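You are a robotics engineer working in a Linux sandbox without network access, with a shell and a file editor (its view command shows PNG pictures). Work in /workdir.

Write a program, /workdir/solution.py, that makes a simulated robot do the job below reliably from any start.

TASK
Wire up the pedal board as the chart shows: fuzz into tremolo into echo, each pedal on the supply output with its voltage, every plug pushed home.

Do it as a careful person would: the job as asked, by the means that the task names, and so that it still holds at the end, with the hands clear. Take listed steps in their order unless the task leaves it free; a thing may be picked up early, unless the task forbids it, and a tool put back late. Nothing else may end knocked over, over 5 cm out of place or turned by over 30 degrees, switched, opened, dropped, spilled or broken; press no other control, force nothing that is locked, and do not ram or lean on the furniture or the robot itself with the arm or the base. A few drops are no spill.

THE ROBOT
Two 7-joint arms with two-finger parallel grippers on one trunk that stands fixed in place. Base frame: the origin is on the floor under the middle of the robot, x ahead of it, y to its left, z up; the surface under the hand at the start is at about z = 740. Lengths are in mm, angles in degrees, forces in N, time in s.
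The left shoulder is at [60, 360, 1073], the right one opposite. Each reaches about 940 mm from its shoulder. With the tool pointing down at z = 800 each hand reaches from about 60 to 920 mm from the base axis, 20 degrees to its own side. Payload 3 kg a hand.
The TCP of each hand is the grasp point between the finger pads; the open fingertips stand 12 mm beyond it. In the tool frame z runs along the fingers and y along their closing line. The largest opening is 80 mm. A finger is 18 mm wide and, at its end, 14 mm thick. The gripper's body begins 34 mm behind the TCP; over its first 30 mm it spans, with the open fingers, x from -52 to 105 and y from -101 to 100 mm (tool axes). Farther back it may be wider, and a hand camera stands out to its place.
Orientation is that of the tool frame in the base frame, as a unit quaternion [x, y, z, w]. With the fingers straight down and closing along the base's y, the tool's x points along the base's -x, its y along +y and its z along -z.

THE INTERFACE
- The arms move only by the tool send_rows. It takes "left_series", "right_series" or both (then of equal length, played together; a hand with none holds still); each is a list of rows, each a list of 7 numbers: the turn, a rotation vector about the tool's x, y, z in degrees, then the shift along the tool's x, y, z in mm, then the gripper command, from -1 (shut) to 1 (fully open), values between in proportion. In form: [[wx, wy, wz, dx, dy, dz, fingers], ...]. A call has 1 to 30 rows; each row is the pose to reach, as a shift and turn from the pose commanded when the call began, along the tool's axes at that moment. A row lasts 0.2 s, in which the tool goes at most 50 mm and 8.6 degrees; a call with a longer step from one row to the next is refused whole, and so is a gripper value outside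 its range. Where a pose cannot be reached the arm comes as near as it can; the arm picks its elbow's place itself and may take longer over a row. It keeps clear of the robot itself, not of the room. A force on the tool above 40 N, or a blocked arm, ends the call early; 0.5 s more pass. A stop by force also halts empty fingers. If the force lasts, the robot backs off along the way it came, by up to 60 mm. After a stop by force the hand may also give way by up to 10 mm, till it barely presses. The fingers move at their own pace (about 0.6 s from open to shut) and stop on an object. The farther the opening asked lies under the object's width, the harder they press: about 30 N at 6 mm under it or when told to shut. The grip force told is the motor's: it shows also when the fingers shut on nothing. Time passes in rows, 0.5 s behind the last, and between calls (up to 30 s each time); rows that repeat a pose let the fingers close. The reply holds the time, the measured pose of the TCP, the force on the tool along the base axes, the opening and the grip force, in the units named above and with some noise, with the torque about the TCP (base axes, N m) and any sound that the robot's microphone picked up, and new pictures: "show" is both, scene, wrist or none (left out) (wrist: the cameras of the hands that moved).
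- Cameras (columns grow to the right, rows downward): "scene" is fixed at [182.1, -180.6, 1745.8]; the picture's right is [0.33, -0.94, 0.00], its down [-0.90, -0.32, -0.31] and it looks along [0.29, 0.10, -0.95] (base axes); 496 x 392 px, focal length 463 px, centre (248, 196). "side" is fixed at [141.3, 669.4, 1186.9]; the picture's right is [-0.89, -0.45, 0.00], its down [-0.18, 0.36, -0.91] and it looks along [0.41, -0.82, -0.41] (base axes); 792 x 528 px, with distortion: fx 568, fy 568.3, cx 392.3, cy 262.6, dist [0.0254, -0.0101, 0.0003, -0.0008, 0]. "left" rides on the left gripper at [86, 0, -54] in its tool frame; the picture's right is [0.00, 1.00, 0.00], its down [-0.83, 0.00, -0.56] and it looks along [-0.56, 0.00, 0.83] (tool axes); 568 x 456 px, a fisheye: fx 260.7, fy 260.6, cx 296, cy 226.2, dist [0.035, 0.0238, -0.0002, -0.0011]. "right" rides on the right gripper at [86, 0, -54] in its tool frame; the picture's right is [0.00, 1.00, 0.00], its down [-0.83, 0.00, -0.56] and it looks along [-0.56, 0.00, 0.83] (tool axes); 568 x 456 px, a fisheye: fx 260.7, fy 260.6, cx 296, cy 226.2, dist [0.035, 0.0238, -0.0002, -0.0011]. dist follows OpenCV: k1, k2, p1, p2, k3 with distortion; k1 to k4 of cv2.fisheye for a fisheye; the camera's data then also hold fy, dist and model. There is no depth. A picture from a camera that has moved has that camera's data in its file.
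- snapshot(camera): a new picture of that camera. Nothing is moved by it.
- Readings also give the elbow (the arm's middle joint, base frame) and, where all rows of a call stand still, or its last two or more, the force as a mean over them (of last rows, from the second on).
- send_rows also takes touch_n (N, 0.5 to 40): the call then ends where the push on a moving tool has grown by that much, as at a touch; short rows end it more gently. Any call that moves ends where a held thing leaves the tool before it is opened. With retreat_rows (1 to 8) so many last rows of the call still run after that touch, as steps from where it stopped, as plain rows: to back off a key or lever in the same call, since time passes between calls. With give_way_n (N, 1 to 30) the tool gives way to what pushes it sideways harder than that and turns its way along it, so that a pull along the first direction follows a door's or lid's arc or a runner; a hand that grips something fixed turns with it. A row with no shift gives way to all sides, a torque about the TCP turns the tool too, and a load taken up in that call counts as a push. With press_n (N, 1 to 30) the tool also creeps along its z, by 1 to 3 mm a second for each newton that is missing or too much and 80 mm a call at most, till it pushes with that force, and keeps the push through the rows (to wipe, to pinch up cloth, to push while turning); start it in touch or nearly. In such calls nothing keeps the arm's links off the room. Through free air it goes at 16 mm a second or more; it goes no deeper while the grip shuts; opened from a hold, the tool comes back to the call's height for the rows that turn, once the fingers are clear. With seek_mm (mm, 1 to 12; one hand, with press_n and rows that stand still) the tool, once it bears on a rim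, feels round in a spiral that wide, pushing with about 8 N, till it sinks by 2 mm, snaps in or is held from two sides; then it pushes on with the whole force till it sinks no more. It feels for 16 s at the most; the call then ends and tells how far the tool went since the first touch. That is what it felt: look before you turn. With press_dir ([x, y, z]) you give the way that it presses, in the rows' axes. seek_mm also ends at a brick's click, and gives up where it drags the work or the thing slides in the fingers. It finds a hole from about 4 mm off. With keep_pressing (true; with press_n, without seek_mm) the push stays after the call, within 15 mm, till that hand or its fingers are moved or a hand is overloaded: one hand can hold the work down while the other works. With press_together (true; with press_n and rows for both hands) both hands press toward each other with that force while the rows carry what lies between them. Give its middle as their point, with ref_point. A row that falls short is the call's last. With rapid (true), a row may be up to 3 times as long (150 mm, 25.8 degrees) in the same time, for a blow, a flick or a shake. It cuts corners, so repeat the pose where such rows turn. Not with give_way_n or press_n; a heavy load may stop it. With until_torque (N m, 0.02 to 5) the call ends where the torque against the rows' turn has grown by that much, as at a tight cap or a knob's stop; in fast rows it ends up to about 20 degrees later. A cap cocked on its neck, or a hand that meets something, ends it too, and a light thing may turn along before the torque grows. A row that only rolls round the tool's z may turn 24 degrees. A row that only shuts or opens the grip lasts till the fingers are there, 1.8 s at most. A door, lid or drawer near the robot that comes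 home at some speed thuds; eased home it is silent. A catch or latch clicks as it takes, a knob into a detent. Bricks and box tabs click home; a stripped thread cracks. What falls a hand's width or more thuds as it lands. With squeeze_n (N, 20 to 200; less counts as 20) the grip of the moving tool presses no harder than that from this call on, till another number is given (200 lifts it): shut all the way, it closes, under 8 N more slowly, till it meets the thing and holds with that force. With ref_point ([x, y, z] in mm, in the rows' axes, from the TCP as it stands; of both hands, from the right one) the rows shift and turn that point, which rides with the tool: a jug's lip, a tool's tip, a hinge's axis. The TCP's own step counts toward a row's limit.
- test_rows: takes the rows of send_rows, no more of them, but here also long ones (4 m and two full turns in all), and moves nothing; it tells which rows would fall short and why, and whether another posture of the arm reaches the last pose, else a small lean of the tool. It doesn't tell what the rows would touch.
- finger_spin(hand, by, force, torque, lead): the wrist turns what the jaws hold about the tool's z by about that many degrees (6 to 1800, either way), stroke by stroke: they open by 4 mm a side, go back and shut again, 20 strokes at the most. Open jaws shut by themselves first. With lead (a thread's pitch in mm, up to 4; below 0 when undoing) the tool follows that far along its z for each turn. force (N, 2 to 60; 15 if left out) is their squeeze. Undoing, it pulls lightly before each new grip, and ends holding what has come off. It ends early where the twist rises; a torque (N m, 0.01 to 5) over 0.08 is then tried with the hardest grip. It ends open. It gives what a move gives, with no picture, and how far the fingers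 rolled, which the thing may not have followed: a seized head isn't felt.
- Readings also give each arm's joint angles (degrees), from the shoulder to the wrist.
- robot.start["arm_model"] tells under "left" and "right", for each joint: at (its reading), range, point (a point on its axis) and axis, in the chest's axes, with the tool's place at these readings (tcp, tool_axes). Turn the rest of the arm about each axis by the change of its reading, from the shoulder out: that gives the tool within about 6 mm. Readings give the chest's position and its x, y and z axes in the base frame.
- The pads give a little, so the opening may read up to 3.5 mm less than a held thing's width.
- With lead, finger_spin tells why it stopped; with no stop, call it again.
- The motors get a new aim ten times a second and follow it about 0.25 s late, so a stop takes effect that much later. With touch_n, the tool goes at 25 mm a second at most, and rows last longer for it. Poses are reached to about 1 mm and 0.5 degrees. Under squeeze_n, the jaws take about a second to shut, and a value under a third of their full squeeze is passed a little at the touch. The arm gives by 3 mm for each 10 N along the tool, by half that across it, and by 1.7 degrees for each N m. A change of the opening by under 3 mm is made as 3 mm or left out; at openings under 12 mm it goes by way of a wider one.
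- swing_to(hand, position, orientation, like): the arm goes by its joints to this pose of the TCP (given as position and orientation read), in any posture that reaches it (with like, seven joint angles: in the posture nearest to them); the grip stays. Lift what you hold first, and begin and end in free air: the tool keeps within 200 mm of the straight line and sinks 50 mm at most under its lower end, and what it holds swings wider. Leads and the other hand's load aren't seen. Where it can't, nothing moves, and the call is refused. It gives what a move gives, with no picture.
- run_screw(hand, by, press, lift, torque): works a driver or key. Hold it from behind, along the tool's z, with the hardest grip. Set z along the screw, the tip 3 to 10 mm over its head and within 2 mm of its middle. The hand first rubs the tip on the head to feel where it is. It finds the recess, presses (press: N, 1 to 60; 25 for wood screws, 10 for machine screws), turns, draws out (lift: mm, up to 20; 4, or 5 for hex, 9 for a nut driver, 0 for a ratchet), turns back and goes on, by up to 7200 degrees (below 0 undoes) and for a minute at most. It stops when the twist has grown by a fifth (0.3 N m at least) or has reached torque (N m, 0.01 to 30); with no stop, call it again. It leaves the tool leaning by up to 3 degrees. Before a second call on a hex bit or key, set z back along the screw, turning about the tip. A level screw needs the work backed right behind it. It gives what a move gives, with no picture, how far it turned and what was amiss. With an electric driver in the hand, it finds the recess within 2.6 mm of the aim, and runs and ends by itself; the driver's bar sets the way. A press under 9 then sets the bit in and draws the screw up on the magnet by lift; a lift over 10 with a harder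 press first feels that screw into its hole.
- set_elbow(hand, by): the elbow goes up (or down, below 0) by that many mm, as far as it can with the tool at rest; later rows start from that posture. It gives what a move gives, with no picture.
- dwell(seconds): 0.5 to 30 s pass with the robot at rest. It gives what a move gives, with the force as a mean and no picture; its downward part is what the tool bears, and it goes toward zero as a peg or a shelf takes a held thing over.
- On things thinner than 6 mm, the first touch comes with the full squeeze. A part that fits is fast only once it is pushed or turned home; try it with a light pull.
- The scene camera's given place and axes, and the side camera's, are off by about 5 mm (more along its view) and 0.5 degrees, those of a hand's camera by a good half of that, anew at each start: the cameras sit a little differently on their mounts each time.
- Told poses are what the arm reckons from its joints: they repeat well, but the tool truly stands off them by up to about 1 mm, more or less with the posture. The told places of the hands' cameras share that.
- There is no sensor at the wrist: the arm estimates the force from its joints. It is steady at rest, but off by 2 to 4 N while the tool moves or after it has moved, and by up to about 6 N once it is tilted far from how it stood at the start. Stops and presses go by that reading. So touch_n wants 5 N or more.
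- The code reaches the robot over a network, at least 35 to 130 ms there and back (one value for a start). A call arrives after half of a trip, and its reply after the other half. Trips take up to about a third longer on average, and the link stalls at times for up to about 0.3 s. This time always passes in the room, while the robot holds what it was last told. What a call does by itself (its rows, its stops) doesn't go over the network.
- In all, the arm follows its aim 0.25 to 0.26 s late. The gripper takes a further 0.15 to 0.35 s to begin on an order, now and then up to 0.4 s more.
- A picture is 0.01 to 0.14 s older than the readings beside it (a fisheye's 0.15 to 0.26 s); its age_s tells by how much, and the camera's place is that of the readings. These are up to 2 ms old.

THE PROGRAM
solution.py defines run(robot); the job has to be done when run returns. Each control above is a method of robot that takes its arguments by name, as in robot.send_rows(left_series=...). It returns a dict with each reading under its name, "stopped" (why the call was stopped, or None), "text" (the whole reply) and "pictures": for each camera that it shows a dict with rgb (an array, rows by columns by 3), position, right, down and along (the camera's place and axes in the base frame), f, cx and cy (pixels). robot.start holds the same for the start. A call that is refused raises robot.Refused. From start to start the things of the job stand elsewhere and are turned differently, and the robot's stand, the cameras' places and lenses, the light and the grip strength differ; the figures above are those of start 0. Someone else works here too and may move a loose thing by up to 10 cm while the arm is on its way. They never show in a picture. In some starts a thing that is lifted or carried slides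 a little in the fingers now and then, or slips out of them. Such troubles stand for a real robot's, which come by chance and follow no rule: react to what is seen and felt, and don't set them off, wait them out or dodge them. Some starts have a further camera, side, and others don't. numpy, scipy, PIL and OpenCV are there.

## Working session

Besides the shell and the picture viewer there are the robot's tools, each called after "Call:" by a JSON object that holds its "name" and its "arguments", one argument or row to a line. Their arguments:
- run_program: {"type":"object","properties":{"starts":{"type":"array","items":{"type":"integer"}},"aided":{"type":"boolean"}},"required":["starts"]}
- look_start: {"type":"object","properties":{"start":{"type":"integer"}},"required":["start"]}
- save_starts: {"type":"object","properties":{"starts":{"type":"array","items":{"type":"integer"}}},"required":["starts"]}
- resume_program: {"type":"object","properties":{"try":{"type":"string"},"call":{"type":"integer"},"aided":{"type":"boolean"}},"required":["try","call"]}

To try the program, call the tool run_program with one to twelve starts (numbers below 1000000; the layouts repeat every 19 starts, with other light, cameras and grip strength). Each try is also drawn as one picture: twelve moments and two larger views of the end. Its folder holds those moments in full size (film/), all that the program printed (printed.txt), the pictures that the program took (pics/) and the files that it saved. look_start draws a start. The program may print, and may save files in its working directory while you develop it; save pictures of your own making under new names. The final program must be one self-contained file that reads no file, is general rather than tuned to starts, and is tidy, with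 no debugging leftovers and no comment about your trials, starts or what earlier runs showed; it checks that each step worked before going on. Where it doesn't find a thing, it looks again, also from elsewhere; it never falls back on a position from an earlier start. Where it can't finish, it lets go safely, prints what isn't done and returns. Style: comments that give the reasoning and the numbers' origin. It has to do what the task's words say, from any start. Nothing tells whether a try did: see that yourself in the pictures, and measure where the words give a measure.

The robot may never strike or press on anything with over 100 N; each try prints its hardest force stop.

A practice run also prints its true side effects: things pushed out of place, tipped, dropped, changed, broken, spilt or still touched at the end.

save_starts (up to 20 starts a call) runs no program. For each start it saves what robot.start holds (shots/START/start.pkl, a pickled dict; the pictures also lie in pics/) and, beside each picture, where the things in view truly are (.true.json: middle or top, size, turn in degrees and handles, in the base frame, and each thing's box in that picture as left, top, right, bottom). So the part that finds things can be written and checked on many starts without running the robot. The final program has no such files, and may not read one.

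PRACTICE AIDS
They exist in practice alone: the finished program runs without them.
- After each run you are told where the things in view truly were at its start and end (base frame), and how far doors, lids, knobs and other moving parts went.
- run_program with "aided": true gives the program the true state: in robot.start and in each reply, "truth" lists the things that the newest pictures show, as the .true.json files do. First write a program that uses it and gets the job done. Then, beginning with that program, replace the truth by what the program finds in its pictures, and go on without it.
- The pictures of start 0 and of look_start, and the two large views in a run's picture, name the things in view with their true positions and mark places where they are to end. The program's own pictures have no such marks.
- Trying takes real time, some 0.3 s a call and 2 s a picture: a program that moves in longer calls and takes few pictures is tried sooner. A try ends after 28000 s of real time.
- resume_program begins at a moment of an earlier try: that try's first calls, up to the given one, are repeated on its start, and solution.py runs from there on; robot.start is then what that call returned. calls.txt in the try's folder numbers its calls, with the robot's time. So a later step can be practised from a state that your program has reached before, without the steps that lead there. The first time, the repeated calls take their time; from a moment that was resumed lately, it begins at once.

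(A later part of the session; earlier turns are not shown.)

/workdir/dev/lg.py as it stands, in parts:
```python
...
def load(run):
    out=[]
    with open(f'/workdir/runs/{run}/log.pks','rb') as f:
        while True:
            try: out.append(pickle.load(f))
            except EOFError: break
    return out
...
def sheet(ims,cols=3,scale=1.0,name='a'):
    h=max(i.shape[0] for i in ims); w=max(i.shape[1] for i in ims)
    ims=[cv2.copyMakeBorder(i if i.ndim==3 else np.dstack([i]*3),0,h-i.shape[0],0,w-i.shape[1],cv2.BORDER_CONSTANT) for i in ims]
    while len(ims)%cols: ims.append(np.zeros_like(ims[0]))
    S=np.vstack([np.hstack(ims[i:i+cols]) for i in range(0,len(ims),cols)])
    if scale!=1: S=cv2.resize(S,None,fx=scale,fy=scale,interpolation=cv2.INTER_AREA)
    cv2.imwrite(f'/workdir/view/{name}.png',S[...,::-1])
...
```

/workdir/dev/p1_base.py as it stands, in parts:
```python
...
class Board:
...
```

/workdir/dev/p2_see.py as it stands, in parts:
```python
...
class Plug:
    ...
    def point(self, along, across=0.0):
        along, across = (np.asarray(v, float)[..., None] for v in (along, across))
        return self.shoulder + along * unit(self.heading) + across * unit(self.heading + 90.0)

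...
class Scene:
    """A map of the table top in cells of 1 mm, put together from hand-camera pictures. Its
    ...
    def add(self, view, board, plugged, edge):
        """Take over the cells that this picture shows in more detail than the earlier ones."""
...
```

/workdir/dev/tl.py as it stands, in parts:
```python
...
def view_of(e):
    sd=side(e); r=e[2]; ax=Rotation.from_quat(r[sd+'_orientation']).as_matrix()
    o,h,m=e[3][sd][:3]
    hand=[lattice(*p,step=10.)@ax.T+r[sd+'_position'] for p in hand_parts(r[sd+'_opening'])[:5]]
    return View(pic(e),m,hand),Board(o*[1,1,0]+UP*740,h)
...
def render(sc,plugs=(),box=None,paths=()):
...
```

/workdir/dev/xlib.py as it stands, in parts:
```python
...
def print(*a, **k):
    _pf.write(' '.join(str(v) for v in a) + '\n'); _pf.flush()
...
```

```bash
cd /workdir; cat dev/e8.py; cat dev/tab2.py
```

```text
CALIBRATION_VIEWS = ((-90, 0, 130, 0, 10), (-70, 110, 110, 0, 0), (-70, -110, 110, 0, 0), (-90, 130, 120, -35, 10),
                     (-90, -130, 120, 35, 10), (-120, 0, 100, 0, 25), (-40, 0, 150, 0, -10))
def park(arm):
    arm.move(arm.position * [1, 1, 0] + UP * max(arm.position[2], 1000), pace=40)
    arm.move(np.array([380, arm.sign * 620, 1050.]), 0, 0, pace=48)
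def calibrate(robot, arm, board):
    pics = []
    for a, b, h, yaw, lean in CALIBRATION_VIEWS:
        p = board.point(a, b, h)
        if arm.posture(p, board.heading + yaw, lean) is None: dbg('skip', a, b); continue
        robot.tag = 'cal'
        v = arm.look(p, board.heading + yaw, lean)
        if not pics: board = board_by_rings(v, board)
        pics.append(v.picture)
    arm.board, arm.mount, n, miss = fit_board(pics, board, arm.mount, True)
    robot.extra[arm.side] = (arm.board.origin, arm.board.heading, arm.mount)
    dbg(arm.side, arm.board, np.round(arm.mount * 100), n, round(miss, 3), arm.reading('joint angles'))
def plugs(robot):
    return [t for t in robot.last['truth'] if 'plug' in t['name']]
def run(robot):
    robot = Logged(robot); readings = dict(robot.start)
    L, Rr = Arm(robot, readings, 'left'), Arm(robot, readings, 'right')
    park(Rr)
    robot.tag = 'overview'
    v = L.look(np.array([450, 0, 1000.]), 0, 0)
    board = board_by_colour(v); dbg(board)
    calibrate(robot, L, board); board = L.board
    known = {}
    def survey(arm, a, b, h=190, lean=-25):
        robot.tag = 'survey'
        p = board.point(a, b, h)
        if arm.posture(p, board.heading, lean) is None: dbg('skip survey', a, b); return
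        arm.look(p, board.heading, lean); dbg('survey', a, b, arm.position, arm.reading('joint angles'))
        for t in plugs(robot): known[tuple(t['centre'])] = t
    def reset(arm):
        arm.move(arm.position * [1, 1, 0] + UP * 930)
        arm.move(np.array([430, arm.sign * 200, 950.]), 0, 0)
        j = arm.reading('joint angles')
        try: r = arm.call('set_elbow', hand=arm.side, by=300)
        except robot.Refused as e: dbg('refused', e)
        dbg('  elbow', j, arm.reading('joint angles'))
    def insert(arm, t, jack, ahead, below):
        B = arm.board; u = unit(B.heading)
        pre = B.jack(jack) - u * (ahead + 4) + UP * (below + 0.5)
        if arm.posture(pre, B.heading, 0) is None: dbg('no reach', jack); return False
        robot.tag = 'carry'
        arm.move(arm.position * [1, 1, 0] + UP * 850, pace=20)
        arm.look((pre - u * 50) * [1, 1, 0] + UP * 850, B.heading, pace=20)
        robot.tag = 'pre'; arm.look(pre - u * 20, pace=15)
        arm.look(pre, pace=8)
        near = min(plugs(robot), key=lambda u: np.linalg.norm(np.array(u['centre']) - arm.position))
        dbg('  pre', arm.axes.T @ (np.array(near['centre']) - arm.position), near['yaw'], near['tilt'], arm.reading('opening'), arm.reading('wrist_force'), arm.reading('joint angles'))
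        p0 = arm.position
        r = arm.rows([(arm.position, arm.axes)] * 3, press_n=9, seek_mm=4, press_dir=[-1, 0, 0])
        dbg('  SEEK', t['name'], r['clock'], r.get('heard'), (r.get('stopped') or '')[30:80], arm.axes.T @ (arm.position - p0), arm.reading('wrist_force'), [v for k, v in r.items() if 'went' in k])
        step = 2.0 if ahead > 35 else 1.2
        for k in range(26):
            if r.get('heard'): break
            r = arm.call('send_rows', right_series=[[0, 0, 0, -step, 0, 0, -1]] * 4)
            dbg('  STEP', k, (arm.axes.T @ (arm.position - p0)), arm.axes.T @ arm.reading('wrist_force'), r.get('heard', ''))
            if r['stopped'] or (arm.position - p0) @ u > (50 if ahead > 35 else 22): break
        robot.tag = 'in'; r = arm.call('snapshot', camera=arm.side)
        near = min(plugs(robot), key=lambda u: np.linalg.norm(np.array(u['centre']) - arm.position))
        dbg('  inhand', arm.axes.T @ (np.array(near['centre']) - arm.position), [(np.array(B.coordinates(t['centre'])), t['yaw']) for t in robot.last['truth'] if t['name'] == 'pedal board'])
        arm.call('send_rows', right_series=[[0, 0, 0, 2.5, 0, 0, -1]] * 4)
        arm.fingers(19); dbg('  open', arm.axes.T @ (arm.position - p0), arm.reading('wrist_force'))
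        robot.tag = 'out'; arm.look(arm.position + UP * 50, pace=15)
        near = min(plugs(robot), key=lambda u: np.linalg.norm(np.array(u['centre']) - B.jack(jack)))
        dbg('  RESULT', t['name'], np.array(B.coordinates(near['centre'])) - [0, JACKS[jack][0], 40], near['yaw'], near['tilt'])
        arm.move(arm.position + UP * 60); arm.fingers(80)
        return True
    def close(arm, t, carry):
        c = np.array(t['centre'], float); h = t['yaw'] - 90
        if wrapped(h - (90 if c[1] - board.origin[1] > -180 else 180)) ** 2 > 90 ** 2: h += 180
        red = 'red' in t['name']
        g = c * [1, 1, 0] + UP * (arm.board.origin[2] + 13.5) + unit(h) * (-12 if red else 0)
        h = arm.wrist_heading(g, h)
        q = arm.posture(g, h, 0)
        dbg('plug', t['name'], c, h, q)
        if q is None: return
        arm.move(arm.position * [1, 1, 0] + UP * 900)
        arm.move(g * [1, 1, 0] + UP * 900, h, 0)
        robot.tag = 'close'; arm.look(g + UP * 70, h, 0)
        near = min(plugs(robot), key=lambda u: np.linalg.norm(np.array(u['centre']) - c))
        dbg('  now', near['centre'], near['yaw'] - 90, arm.reading('joint angles'))
        if np.linalg.norm(np.array(near['centre']) - c) > 3: dbg('MOVED', [(u['centre'], u['yaw'] - 90) for u in plugs(robot)]); return
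        if not carry or board.coordinates(c)[0] > -112 and c[1] - board.origin[1] > -180: return
        arm.opening = 30
        robot.tag = 'above'; arm.look(g + UP * 40, h, 0)
        near = min(plugs(robot), key=lambda u: np.linalg.norm(np.array(u['centre']) - c))
        if np.linalg.norm(np.array(near['centre']) - c) > 3: dbg('MOVED2', [(u['centre'], u['yaw'] - 90) for u in plugs(robot)]); arm.fingers(80); return
        arm.move(g + UP * 8, pace=15, rest=2)
        arm.move(g - UP * 8, pace=2, touch_n=5); dbg('  touch', arm.position, arm.reading('wrist_force'))
        arm.move(g, rest=2); dbg('  at', arm.position, arm.reading('wrist_force'))
        robot.tag = 'at'; arm.look(); below = arm.position[2] - arm.board.origin[2] - (6.5 if red else 5)
        arm.fingers(0); robot.tag = 'shut'; arm.look()
        def state(tag):
            near = min(plugs(robot), key=lambda u: np.linalg.norm(np.array(u['centre']) - arm.position))
            dbg('  ', tag, readings['clock'], arm.axes.T @ (np.array(near['centre']) - arm.position), round(wrapped(near['yaw'] - 90 - arm.heading)), near['tilt'], arm.reading('opening'), arm.reading('grasp_force'))
        state('shut')
        robot.tag = 'held'
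        arm.look(g + UP * 60, pace=20); state('lift')
        arm.look(g + UP * 70 - unit(h) * 60, h - 40, pace=20); state('carry')
        arm.look(g + UP * 60, h, pace=20); state('back')
        if arm.reading('opening') > 5 and insert(arm, t, 'tremolo OUT' if red else 'tremolo 18 V', 46 if red else 24, below): return
        arm.move(g + UP * 1, pace=15); arm.fingers(30); arm.move(g + UP * 100); arm.fingers(80)
    survey(L, -60, 200); survey(L, -60, 0)
    reds = sorted([t for t in known.values() if 'red' in t['name']], key=lambda t: board.coordinates(t['centre'])[0])
    blacks = [t for t in known.values() if 'black' in t['name'] and board.coordinates(t['centre'])[1] > -150]
    for t in blacks[:1]: close(L, t, False)
    reset(L)
    park(L)
    Rr.move(np.array([450, -100, 1000.]), 0, 0)
    calibrate(robot, Rr, board)
    known.clear()
    survey(Rr, -60, 100); survey(Rr, -60, -150); survey(Rr, -100, -400)
    blacks = sorted([t for t in known.values() if 'black' in t['name'] and board.coordinates(t['centre'])[1] < -200], key=lambda t: -t['centre'][0])
    for t in reds[1:2]: close(Rr, t, True)
    reset(Rr); survey(Rr, -60, 100); survey(Rr, -60, -100)
    Rr.board = fit_board([robot.last['pictures']['right']], Rr.board, Rr.mount, False)[0]; dbg(Rr.board)
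    for t in blacks[:1]: close(Rr, t, True)
    reset(Rr); survey(Rr, -100, -400); survey(Rr, -60, -150)
    #dbg(robot.test_rows(right_series=[[0, 0, 0, 0, 0, 50, 1], [0, 0, 170, 0, 0, 50, 1], [0, 0, 170, -500, 0, 50, 1]]))
    park(Rr)
import json,glob,pickle,numpy as np
for i in range(19):
    seen={}
    for f in glob.glob(f'shots/{i}/pics/*.true.json'):
        for t in json.load(open(f))['things']:
            seen[(t['name'],tuple(t['centre']))]=t
    B=[t for t in seen.values() if t['name']=='pedal board']
    if not B: continue
    B=B[0]; y=np.radians(B['yaw']+90); f=np.array([np.cos(y),np.sin(y)]); l=np.array([-f[1],f[0]]); O=np.array(B['centre'][:2])-64*f
    print(i,np.round(O),B['yaw']+90,end=': ')
    out=[]
    for k,t in seen.items():
        if 'plug' in t['name']:
            d=np.array(t['centre'][:2])-O; out.append((t['name'][0],round(d@f),round(d@l),round((t['yaw']-90-B['yaw']-90+180)%360-180)))
    print(' '.join('%s(%d,%d,%d)'%o for o in sorted(out,key=lambda o:(o[0],o[2]<-200,-o[1]))))
```

```bash
cd /workdir; python3 dev/tab2.py; ls shots/0 shots/0/pics; cat runs/010_start8/out.txt | head -120
```

```text
0 [548. -10.] 4.0: b(-31,139,83) b(-79,141,83) b(-169,-382,170) b(-176,-421,170) b(-225,-338,-168) b(-234,-299,-168) r(-49,251,91) r(-89,250,91) r(-158,248,86) r(-199,249,90)
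1 [ 668. -132.] -6.0: b(-63,84,118) b(-99,65,118) b(-123,-477,-175) b(-126,-438,-171) b(-162,-355,153) b(-181,-390,153) r(-140,111,92) r(-181,107,96) r(-216,135,83) r(-258,136,87)
2 [ 677. -101.] 8.0: b(-47,120,61) b(-82,139,61) b(-142,-369,-180) b(-143,-409,-180) b(-216,-307,-167) b(-225,-267,-167) r(-115,162,82) r(-157,167,82) r(-199,172,69) r(-237,187,69)
3 [631.  29.] -5.0: b(-74,88,115) b(-111,71,115) b(-37,-453,-2) b(-40,-491,177) b(-192,-443,179) b(-192,-404,179) r(-144,52,90) r(-186,48,95) r(-218,-41,81) r(-260,-37,85)
4 [568. -42.] 6.0: b(-53,55,101) b(-93,47,101) b(-237,-327,176) b(-240,-367,176) b(-252,-422,149) b(-273,-456,149) r(-92,178,65) r(-132,194,70) r(-208,53,103) r(-243,43,101)
5 [606. -39.] 1.0: b(-32,235,116) b(-68,216,116) b(-97,-357,-166) b(-101,-434,-164) b(-107,-319,-166) b(-112,-396,-164) r(-113,134,86) r(-155,135,89) r(-156,235,95) r(-198,232,95)
7 [614. -56.] 0.0: b(-55,-23,73) b(-93,-11,73) b(-180,-339,171) b(-186,-379,171) b(-199,-484,-178) b(-200,-444,-178) r(-91,220,114) r(-128,204,114) r(-206,67,112) r(-243,52,112)
8 [548. -80.] 1.0: b(-56,26,92) b(-96,25,92) b(-81,-444,-173) b(-86,-404,-173) b(-182,-369,-170) b(-190,-330,-170) r(-106,125,87) r(-146,126,89) r(-187,138,88) r(-228,137,91)
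9 [ 644. -164.] 4.0: b(-79,78,84) b(-118,83,97) b(-142,-399,179) b(-142,-359,179) b(-154,-310,-170) b(-161,-270,-171) r(-72,170,76) r(-112,174,74) r(-118,294,97) r(-157,289,97)
10 [669. -28.] 9.0: b(-83,227,112) b(-132,220,121) b(-107,-261,143) b(-130,-293,143) b(-270,-342,157) b(-285,-379,157) r(-49,286,80) r(-88,295,78) r(-141,91,68) r(-180,102,74)
11 [572. -72.] 2.0: b(-64,90,108) b(-102,77,108) b(-132,-322,173) b(-138,-362,173) b(-145,-470,-155) b(-161,-433,-155) r(-177,-2,77) r(-217,121,-106) r(-218,5,80) r(-255,131,-106)
12 [513. -84.] 5.0: b(-42,98,72) b(-80,110,73) b(-251,-398,-168) b(-256,-476,-178) b(-257,-436,-178) b(-260,-359,-168) r(-104,10,79) r(-133,195,70) r(-151,11,85) r(-172,207,73)
13 [ 549. -103.] -4.0: b(-114,115,-103) b(-123,91,-62) b(-39,-366,173) b(-44,-406,173) b(-151,-332,177) b(-154,-371,177) r(-103,230,117) r(-139,212,111) r(-184,130,89) r(-226,128,92)
14 [650.  55.] 2.0: b(-77,123,108) b(-132,89,131) b(-125,-453,179) b(-141,-420,-136) b(-276,-359,160) b(-289,-397,161) r(-58,206,88) r(-97,207,92) r(-205,121,67) r(-242,136,70)
15 [652.   7.] -3.0: b(-56,158,95) b(-96,155,95) b(-134,-429,-172) b(-140,-389,-172) b(-170,-350,-169) b(-178,-310,-169) r(-150,232,105) r(-154,127,99) r(-178,122,96) r(-189,221,105)
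16 [571.  93.] -5.0: b(-65,58,93) b(-105,57,93) b(-61,-474,-138) b(-88,-444,-138) b(-197,-392,-152) b(-216,-357,-152) r(-100,182,95) r(-140,179,96) r(-182,136,109) r(-221,122,110)
17 [634. -55.] -4.0: b(-68,95,125) b(-100,72,125) b(-124,-345,-173) b(-129,-305,-173) b(-229,-389,175) b(-232,-429,175) r(-148,62,105) r(-160,50,99) r(-170,192,82) r(-210,198,82)
18 [504.  83.] -2.0: b(-93,-25,83) b(-132,-19,83) b(-190,-405,164) b(-191,-485,165) b(-201,-444,164) b(-202,-524,165) r(-116,74,92) r(-156,71,93) r(-202,29,83) r(-244,30,87)
shots/0:
pics
start.pkl

shots/0/pics:
000_left.json
000_left.png
000_left.true.json
000_right.json
000_right.png
000_right.true.json
000_scene.json
000_scene.png
000_scene.true.json
000_side.json
000_side.png
000_side.true.json
Board(origin=array([560., -85., 740.]), heading=np.float64(0.0))
left Board(origin=array([547.3, -75.2, 738.4]), heading=np.float64(1.116539016485124)) [137. 135. 197.  10. -56.  35.] 67 0.12 [ 31.8  30.1  12.5 103.7   0.8  54.2  42.7]
survey -60 200 [482.7 123.5 929. ] [ 16.   12.9   9.8 122.1   9.6  68.   21.6]
survey -60 0 [488.1 -76.9 927.8] [27.8 31.5 15.4 95.2  9.3 72.8 39.2]
plug black power plug [452. -57. 745.] -267.0 [  26.5   38.8   18.3  118.6  -26.2   26.4 -202.3]
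  now [452.0, -57.0, 745.0] -267.0 [  -1.3   40.    47.8  119.2  -46.1   41.2 -190.1]
  elbow [-26.9 -21.4  52.8 152.9  25.   43.1   5.1] [-18.7 -18.3  44.2 153.3  19.1  41.6   9.3]
right Board(origin=array([547.6, -74.8, 739.6]), heading=np.float64(1.105617130324366)) [ 60. 236. 365.  21.  -4.  21.] 68 0.103 [  5.6  17.8  26.2 125.4  -3.7  47.3  33. ]
survey -60 100 [485.8  23.7 928.9] [ 11.2  28.2  29.6 104.    2.4  70.8  38.1]
survey -60 -150 [ 490.1 -226.3  928.6] [ -5.7   9.4  21.1 127.4   3.   68.1  13.2]
survey -100 -400 [ 456.  -477.4  929. ] [-20.    3.1   6.1 135.1  -7.2  66.2 -11. ]
plug red patch plug [359.  55. 747.] 89.0 [ 53.4  29.7  -0.  134.2  -0.   16.  -35.6]
  now [359.0, 55.0, 747.0] 89.0 [ 18.4  22.8  31.9 135.7 -26.7  26.9 -16.3]
      call 39 send_rows t 91.4  | stopped in row 6 (right hand): the force on the tool changed by as much as was asked; the commanded pose now lies on the row's lin
  touch [359.8  42.8 752.3] [-0.3 -0.3  3. ]
  at [357.7  44.  753.4] [ 0.8 -0.7  2.3]
   shut 97.1 [-10.3   0.1   7.2] 0 90 11.7 40.1
   lift 98.8 [-11.   -0.1   7.1] 0 90 11.7 40.5
   carry 102.2 [-10.3  -0.1   7.5] 0 90 11.7 40.7
   back 105.4 [-10.4  -0.2   7.5] -1 91 11.7 40.1
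  pre [-10.9   0.2   6.6] 91.0 91 11.7 [-2.  -1.1  0.7] [ -1.5  19.6  10.3 145.9 -12.7  14.4  19.1]
      call 51 send_rows t 120.8  | stopped in row 3 (right hand): it sank and bears again, or is held from two sides; the commanded pose is now the measured one
  SEEK red patch plug 120.8 None  it sank and bears again, or is held from two side [-24.6  -0.7   1.5] [-4.8 -1.6  0.5] [[7.2, 0.0, 0.2]]
  STEP 0 [-24.6  -0.7   1.5] [ 9.8 -1.6 -2.2] 
  STEP 1 [-25.1  -0.7   1.5] [14.1 -1.5 -3.7] 
  STEP 2 [-26.3  -0.9   1.3] [17.2 -1.7 -4.6] 
  STEP 3 [-30.2  -0.9   1.6] [ 9.7 -1.4 -3.2] 
  STEP 4 [-32.3  -0.8   1.4] [ 9.3 -1.1 -2.8] 
  STEP 5 [-34.   -0.9   1.5] [ 9.3 -1.2 -2.7] 
      call 58 send_rows t 130.3 snap | 
  STEP 6 [-36.1  -0.9   1.5] [ 9.2 -1.4 -2.5] snap
  inhand [-10.9   0.4   7. ] [(array([64.3, -5.5, 40.4]), -89.0)]
  open [-36.1  -0.9   1.7] [-0.3 -1.6  0.1]
  RESULT red patch plug [-3.4 -0.2  0.4] 91.0 90
  elbow [  2.8 -14.5  21.5 153.8   7.9  40.   17.7] [  2.9 -14.6  21.4 153.7   8.1  40.2  17.5]
survey -60 100 [485.1  23.8 928.6] [ 13.2  27.5  27.5 104.2   3.2  70.7  37.3]
survey -60 -100 [ 489.2 -176.3  928.4] [ -0.6  11.5  21.4 124.8   4.5  67.9  17.4]
Board(origin=array([547.6, -74.8, 739.6]), heading=np.float64(1.105617130324366))
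plug black power plug [ 475. -525.  745.] 188.0 [ -28.7   25.4    4.7  144.3  -11.3   10.5 -201.3]
  now [475.0, -525.0, 745.0] -172.0 [ -28.2   12.7    5.8  147.6   -4.5   19.5 -206.2]
      call 76 send_rows t 159.7  | stopped in row 8 (right hand): the force on the tool changed by as much as was asked; the commanded pose now lies on the row's lin
  touch [ 475.  -524.8  752.2] [ 0.3 -0.8  0.4]
  at [ 475.1 -524.6  753.4] [ 0.  -1.1  0.1]
   shut 165.6 [-0.1  0.4  8.4] -4 91 8.4 40.4
   lift 167.3 [ 0.3 -0.5  7.9] -4 91 8.4 40.1
   carry 170.7 [-0.9 -0.1  7.9] -5 91 8.4 40.4
   back 174.1 [-0.7 -0.1  8.4] -4 91 8.4 39.6
  pre [-0.1  0.4  7.7] 87.0 91 8.4 [-1.7 -0.8  0.8] [ -2.8  22.7  14.5 140.  -17.8  18.6  26.4]
      call 90 send_rows t 197.9  | stopped in row 3 (right hand): it sank and bears again, or is held from two sides; the commanded pose is now the measured one
  SEEK black power plug 197.9 None  it sank and bears again, or is held from two side [-10.   -0.2   0.6] [-2.4 -0.1  2.3] [[2.9, -0.1, 0.1]]
  STEP 0 [-10.1  -0.2   0.4] [ 6.3 -0.4 -2.7] 
  STEP 1 [-10.1  -0.2   0.4] [ 9.  -0.3 -3.4] 
  STEP 2 [-10.4  -0.2   0.4] [11.4 -0.4 -3.9] 
      call 94 send_rows t 203.3 snap | 
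  STEP 3 [-13.6  -0.7   0.4] [ 6.6  0.  -1.4] snap
  inhand [-0.5 -0.2  8.2] [(array([64.3, -5.5, 40.4]), -89.0)]
  open [-12.7  -0.5   1.1] [ 0.  -0.7  0.7]
  RESULT black power plug [-13.8  -1.    0.4] 88.0 91
  elbow [ -1.3 -15.   25.7 153.5  10.3  40.6  15.8] [ -1.3 -14.9  25.7 153.5  10.3  40.7  15.8]
survey -100 -400 [ 455.3 -477.1  929.9] [-18.7   2.8   4.9 135.3  -7.3  66.1 -10.5]
survey -60 -150 [ 489.9 -226.   927.6] [ -2.7   9.2  18.2 127.7   3.3  67.7  12.9]
```

View /workdir/start0/pics/000_side.png

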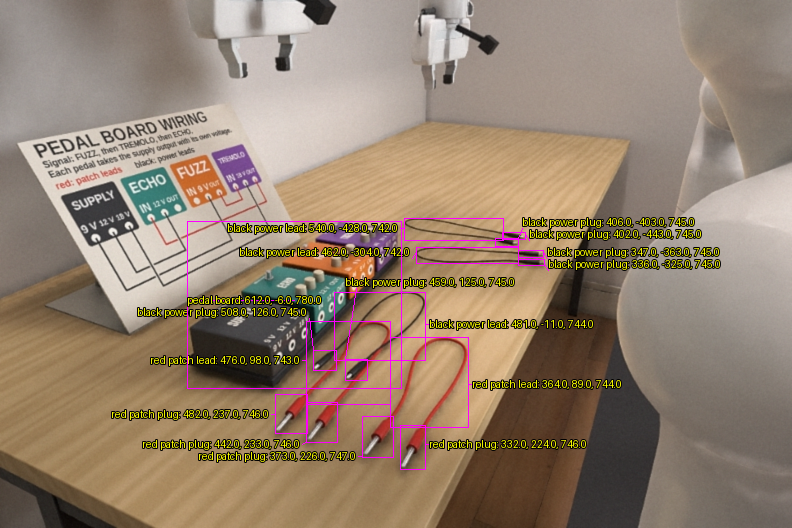

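```bash
cd /workdir; cat > dev/t1.py <<'E'
exec(open('/workdir/dev/tl.py').read())
ims=[]
for run in ['008_start0','008_start1','009_start2','009_start3','009_start4','009_start5','009_start6','009_start7','010_start8','010_start9','010_start11','010_start12']:
    L=load(run); sc=Scene(); n=0
    for e in L:
        if e[0]=='survey' and n<2:
            v,B=view_of(e); n+=1
            sc.add(v,B,[],Board(B.point(-300,0),B.heading))
    o=B.origin
    ims.append(render(sc,[],((int(o[0])-300,int(o[1])-230),(int(o[0])+30,int(o[1])+330))))
sheet(ims,3,0.8)
E
python3 dev/t1.py; python3 -c "
import pickle; s=pickle.load(open('/workdir/shots/0/start.pkl','rb')); print(s['arm_model']['right'])"
```

```text
{'at': [-5.72, -5.77, 1.19, 128.24, 0.13, 57.52, -4.62], 'range': [[-164.0, 164.0], [-99.0, 99.0], [-164.0, 164.0], [6.0, 174.0], [-164.0, 164.0], [-33.0, 179.0], [-209.0, 119.0]], 'point': [[60.0, -360.0, 0.0], [60.0, -360.0, 0.0], [28.4, -356.8, 314.4], [110.2, -363.3, 322.7], [477.3, -392.7, 186.1], [477.3, -392.7, 186.1], [565.0, -399.8, 79.1]], 'axis': [[0.0, 0.0, 1.0], [0.0996, 0.995, 0.0], [-0.1, 0.01, 0.9949], [0.079, 0.9969, -0.0021], [0.8409, -0.0678, -0.5369], [0.0802, 0.9968, -0.0002], [0.0001, -0.0002, -1.0]], 'slides': [False, False, False, False, False, False, False], 'tcp': [565.0, -399.8, -20.9], 'tool_axes': [[-1.0, -0.0003, -0.0001], [-0.0003, 1.0, -0.0002], [0.0001, -0.0002, -1.0]]}
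```

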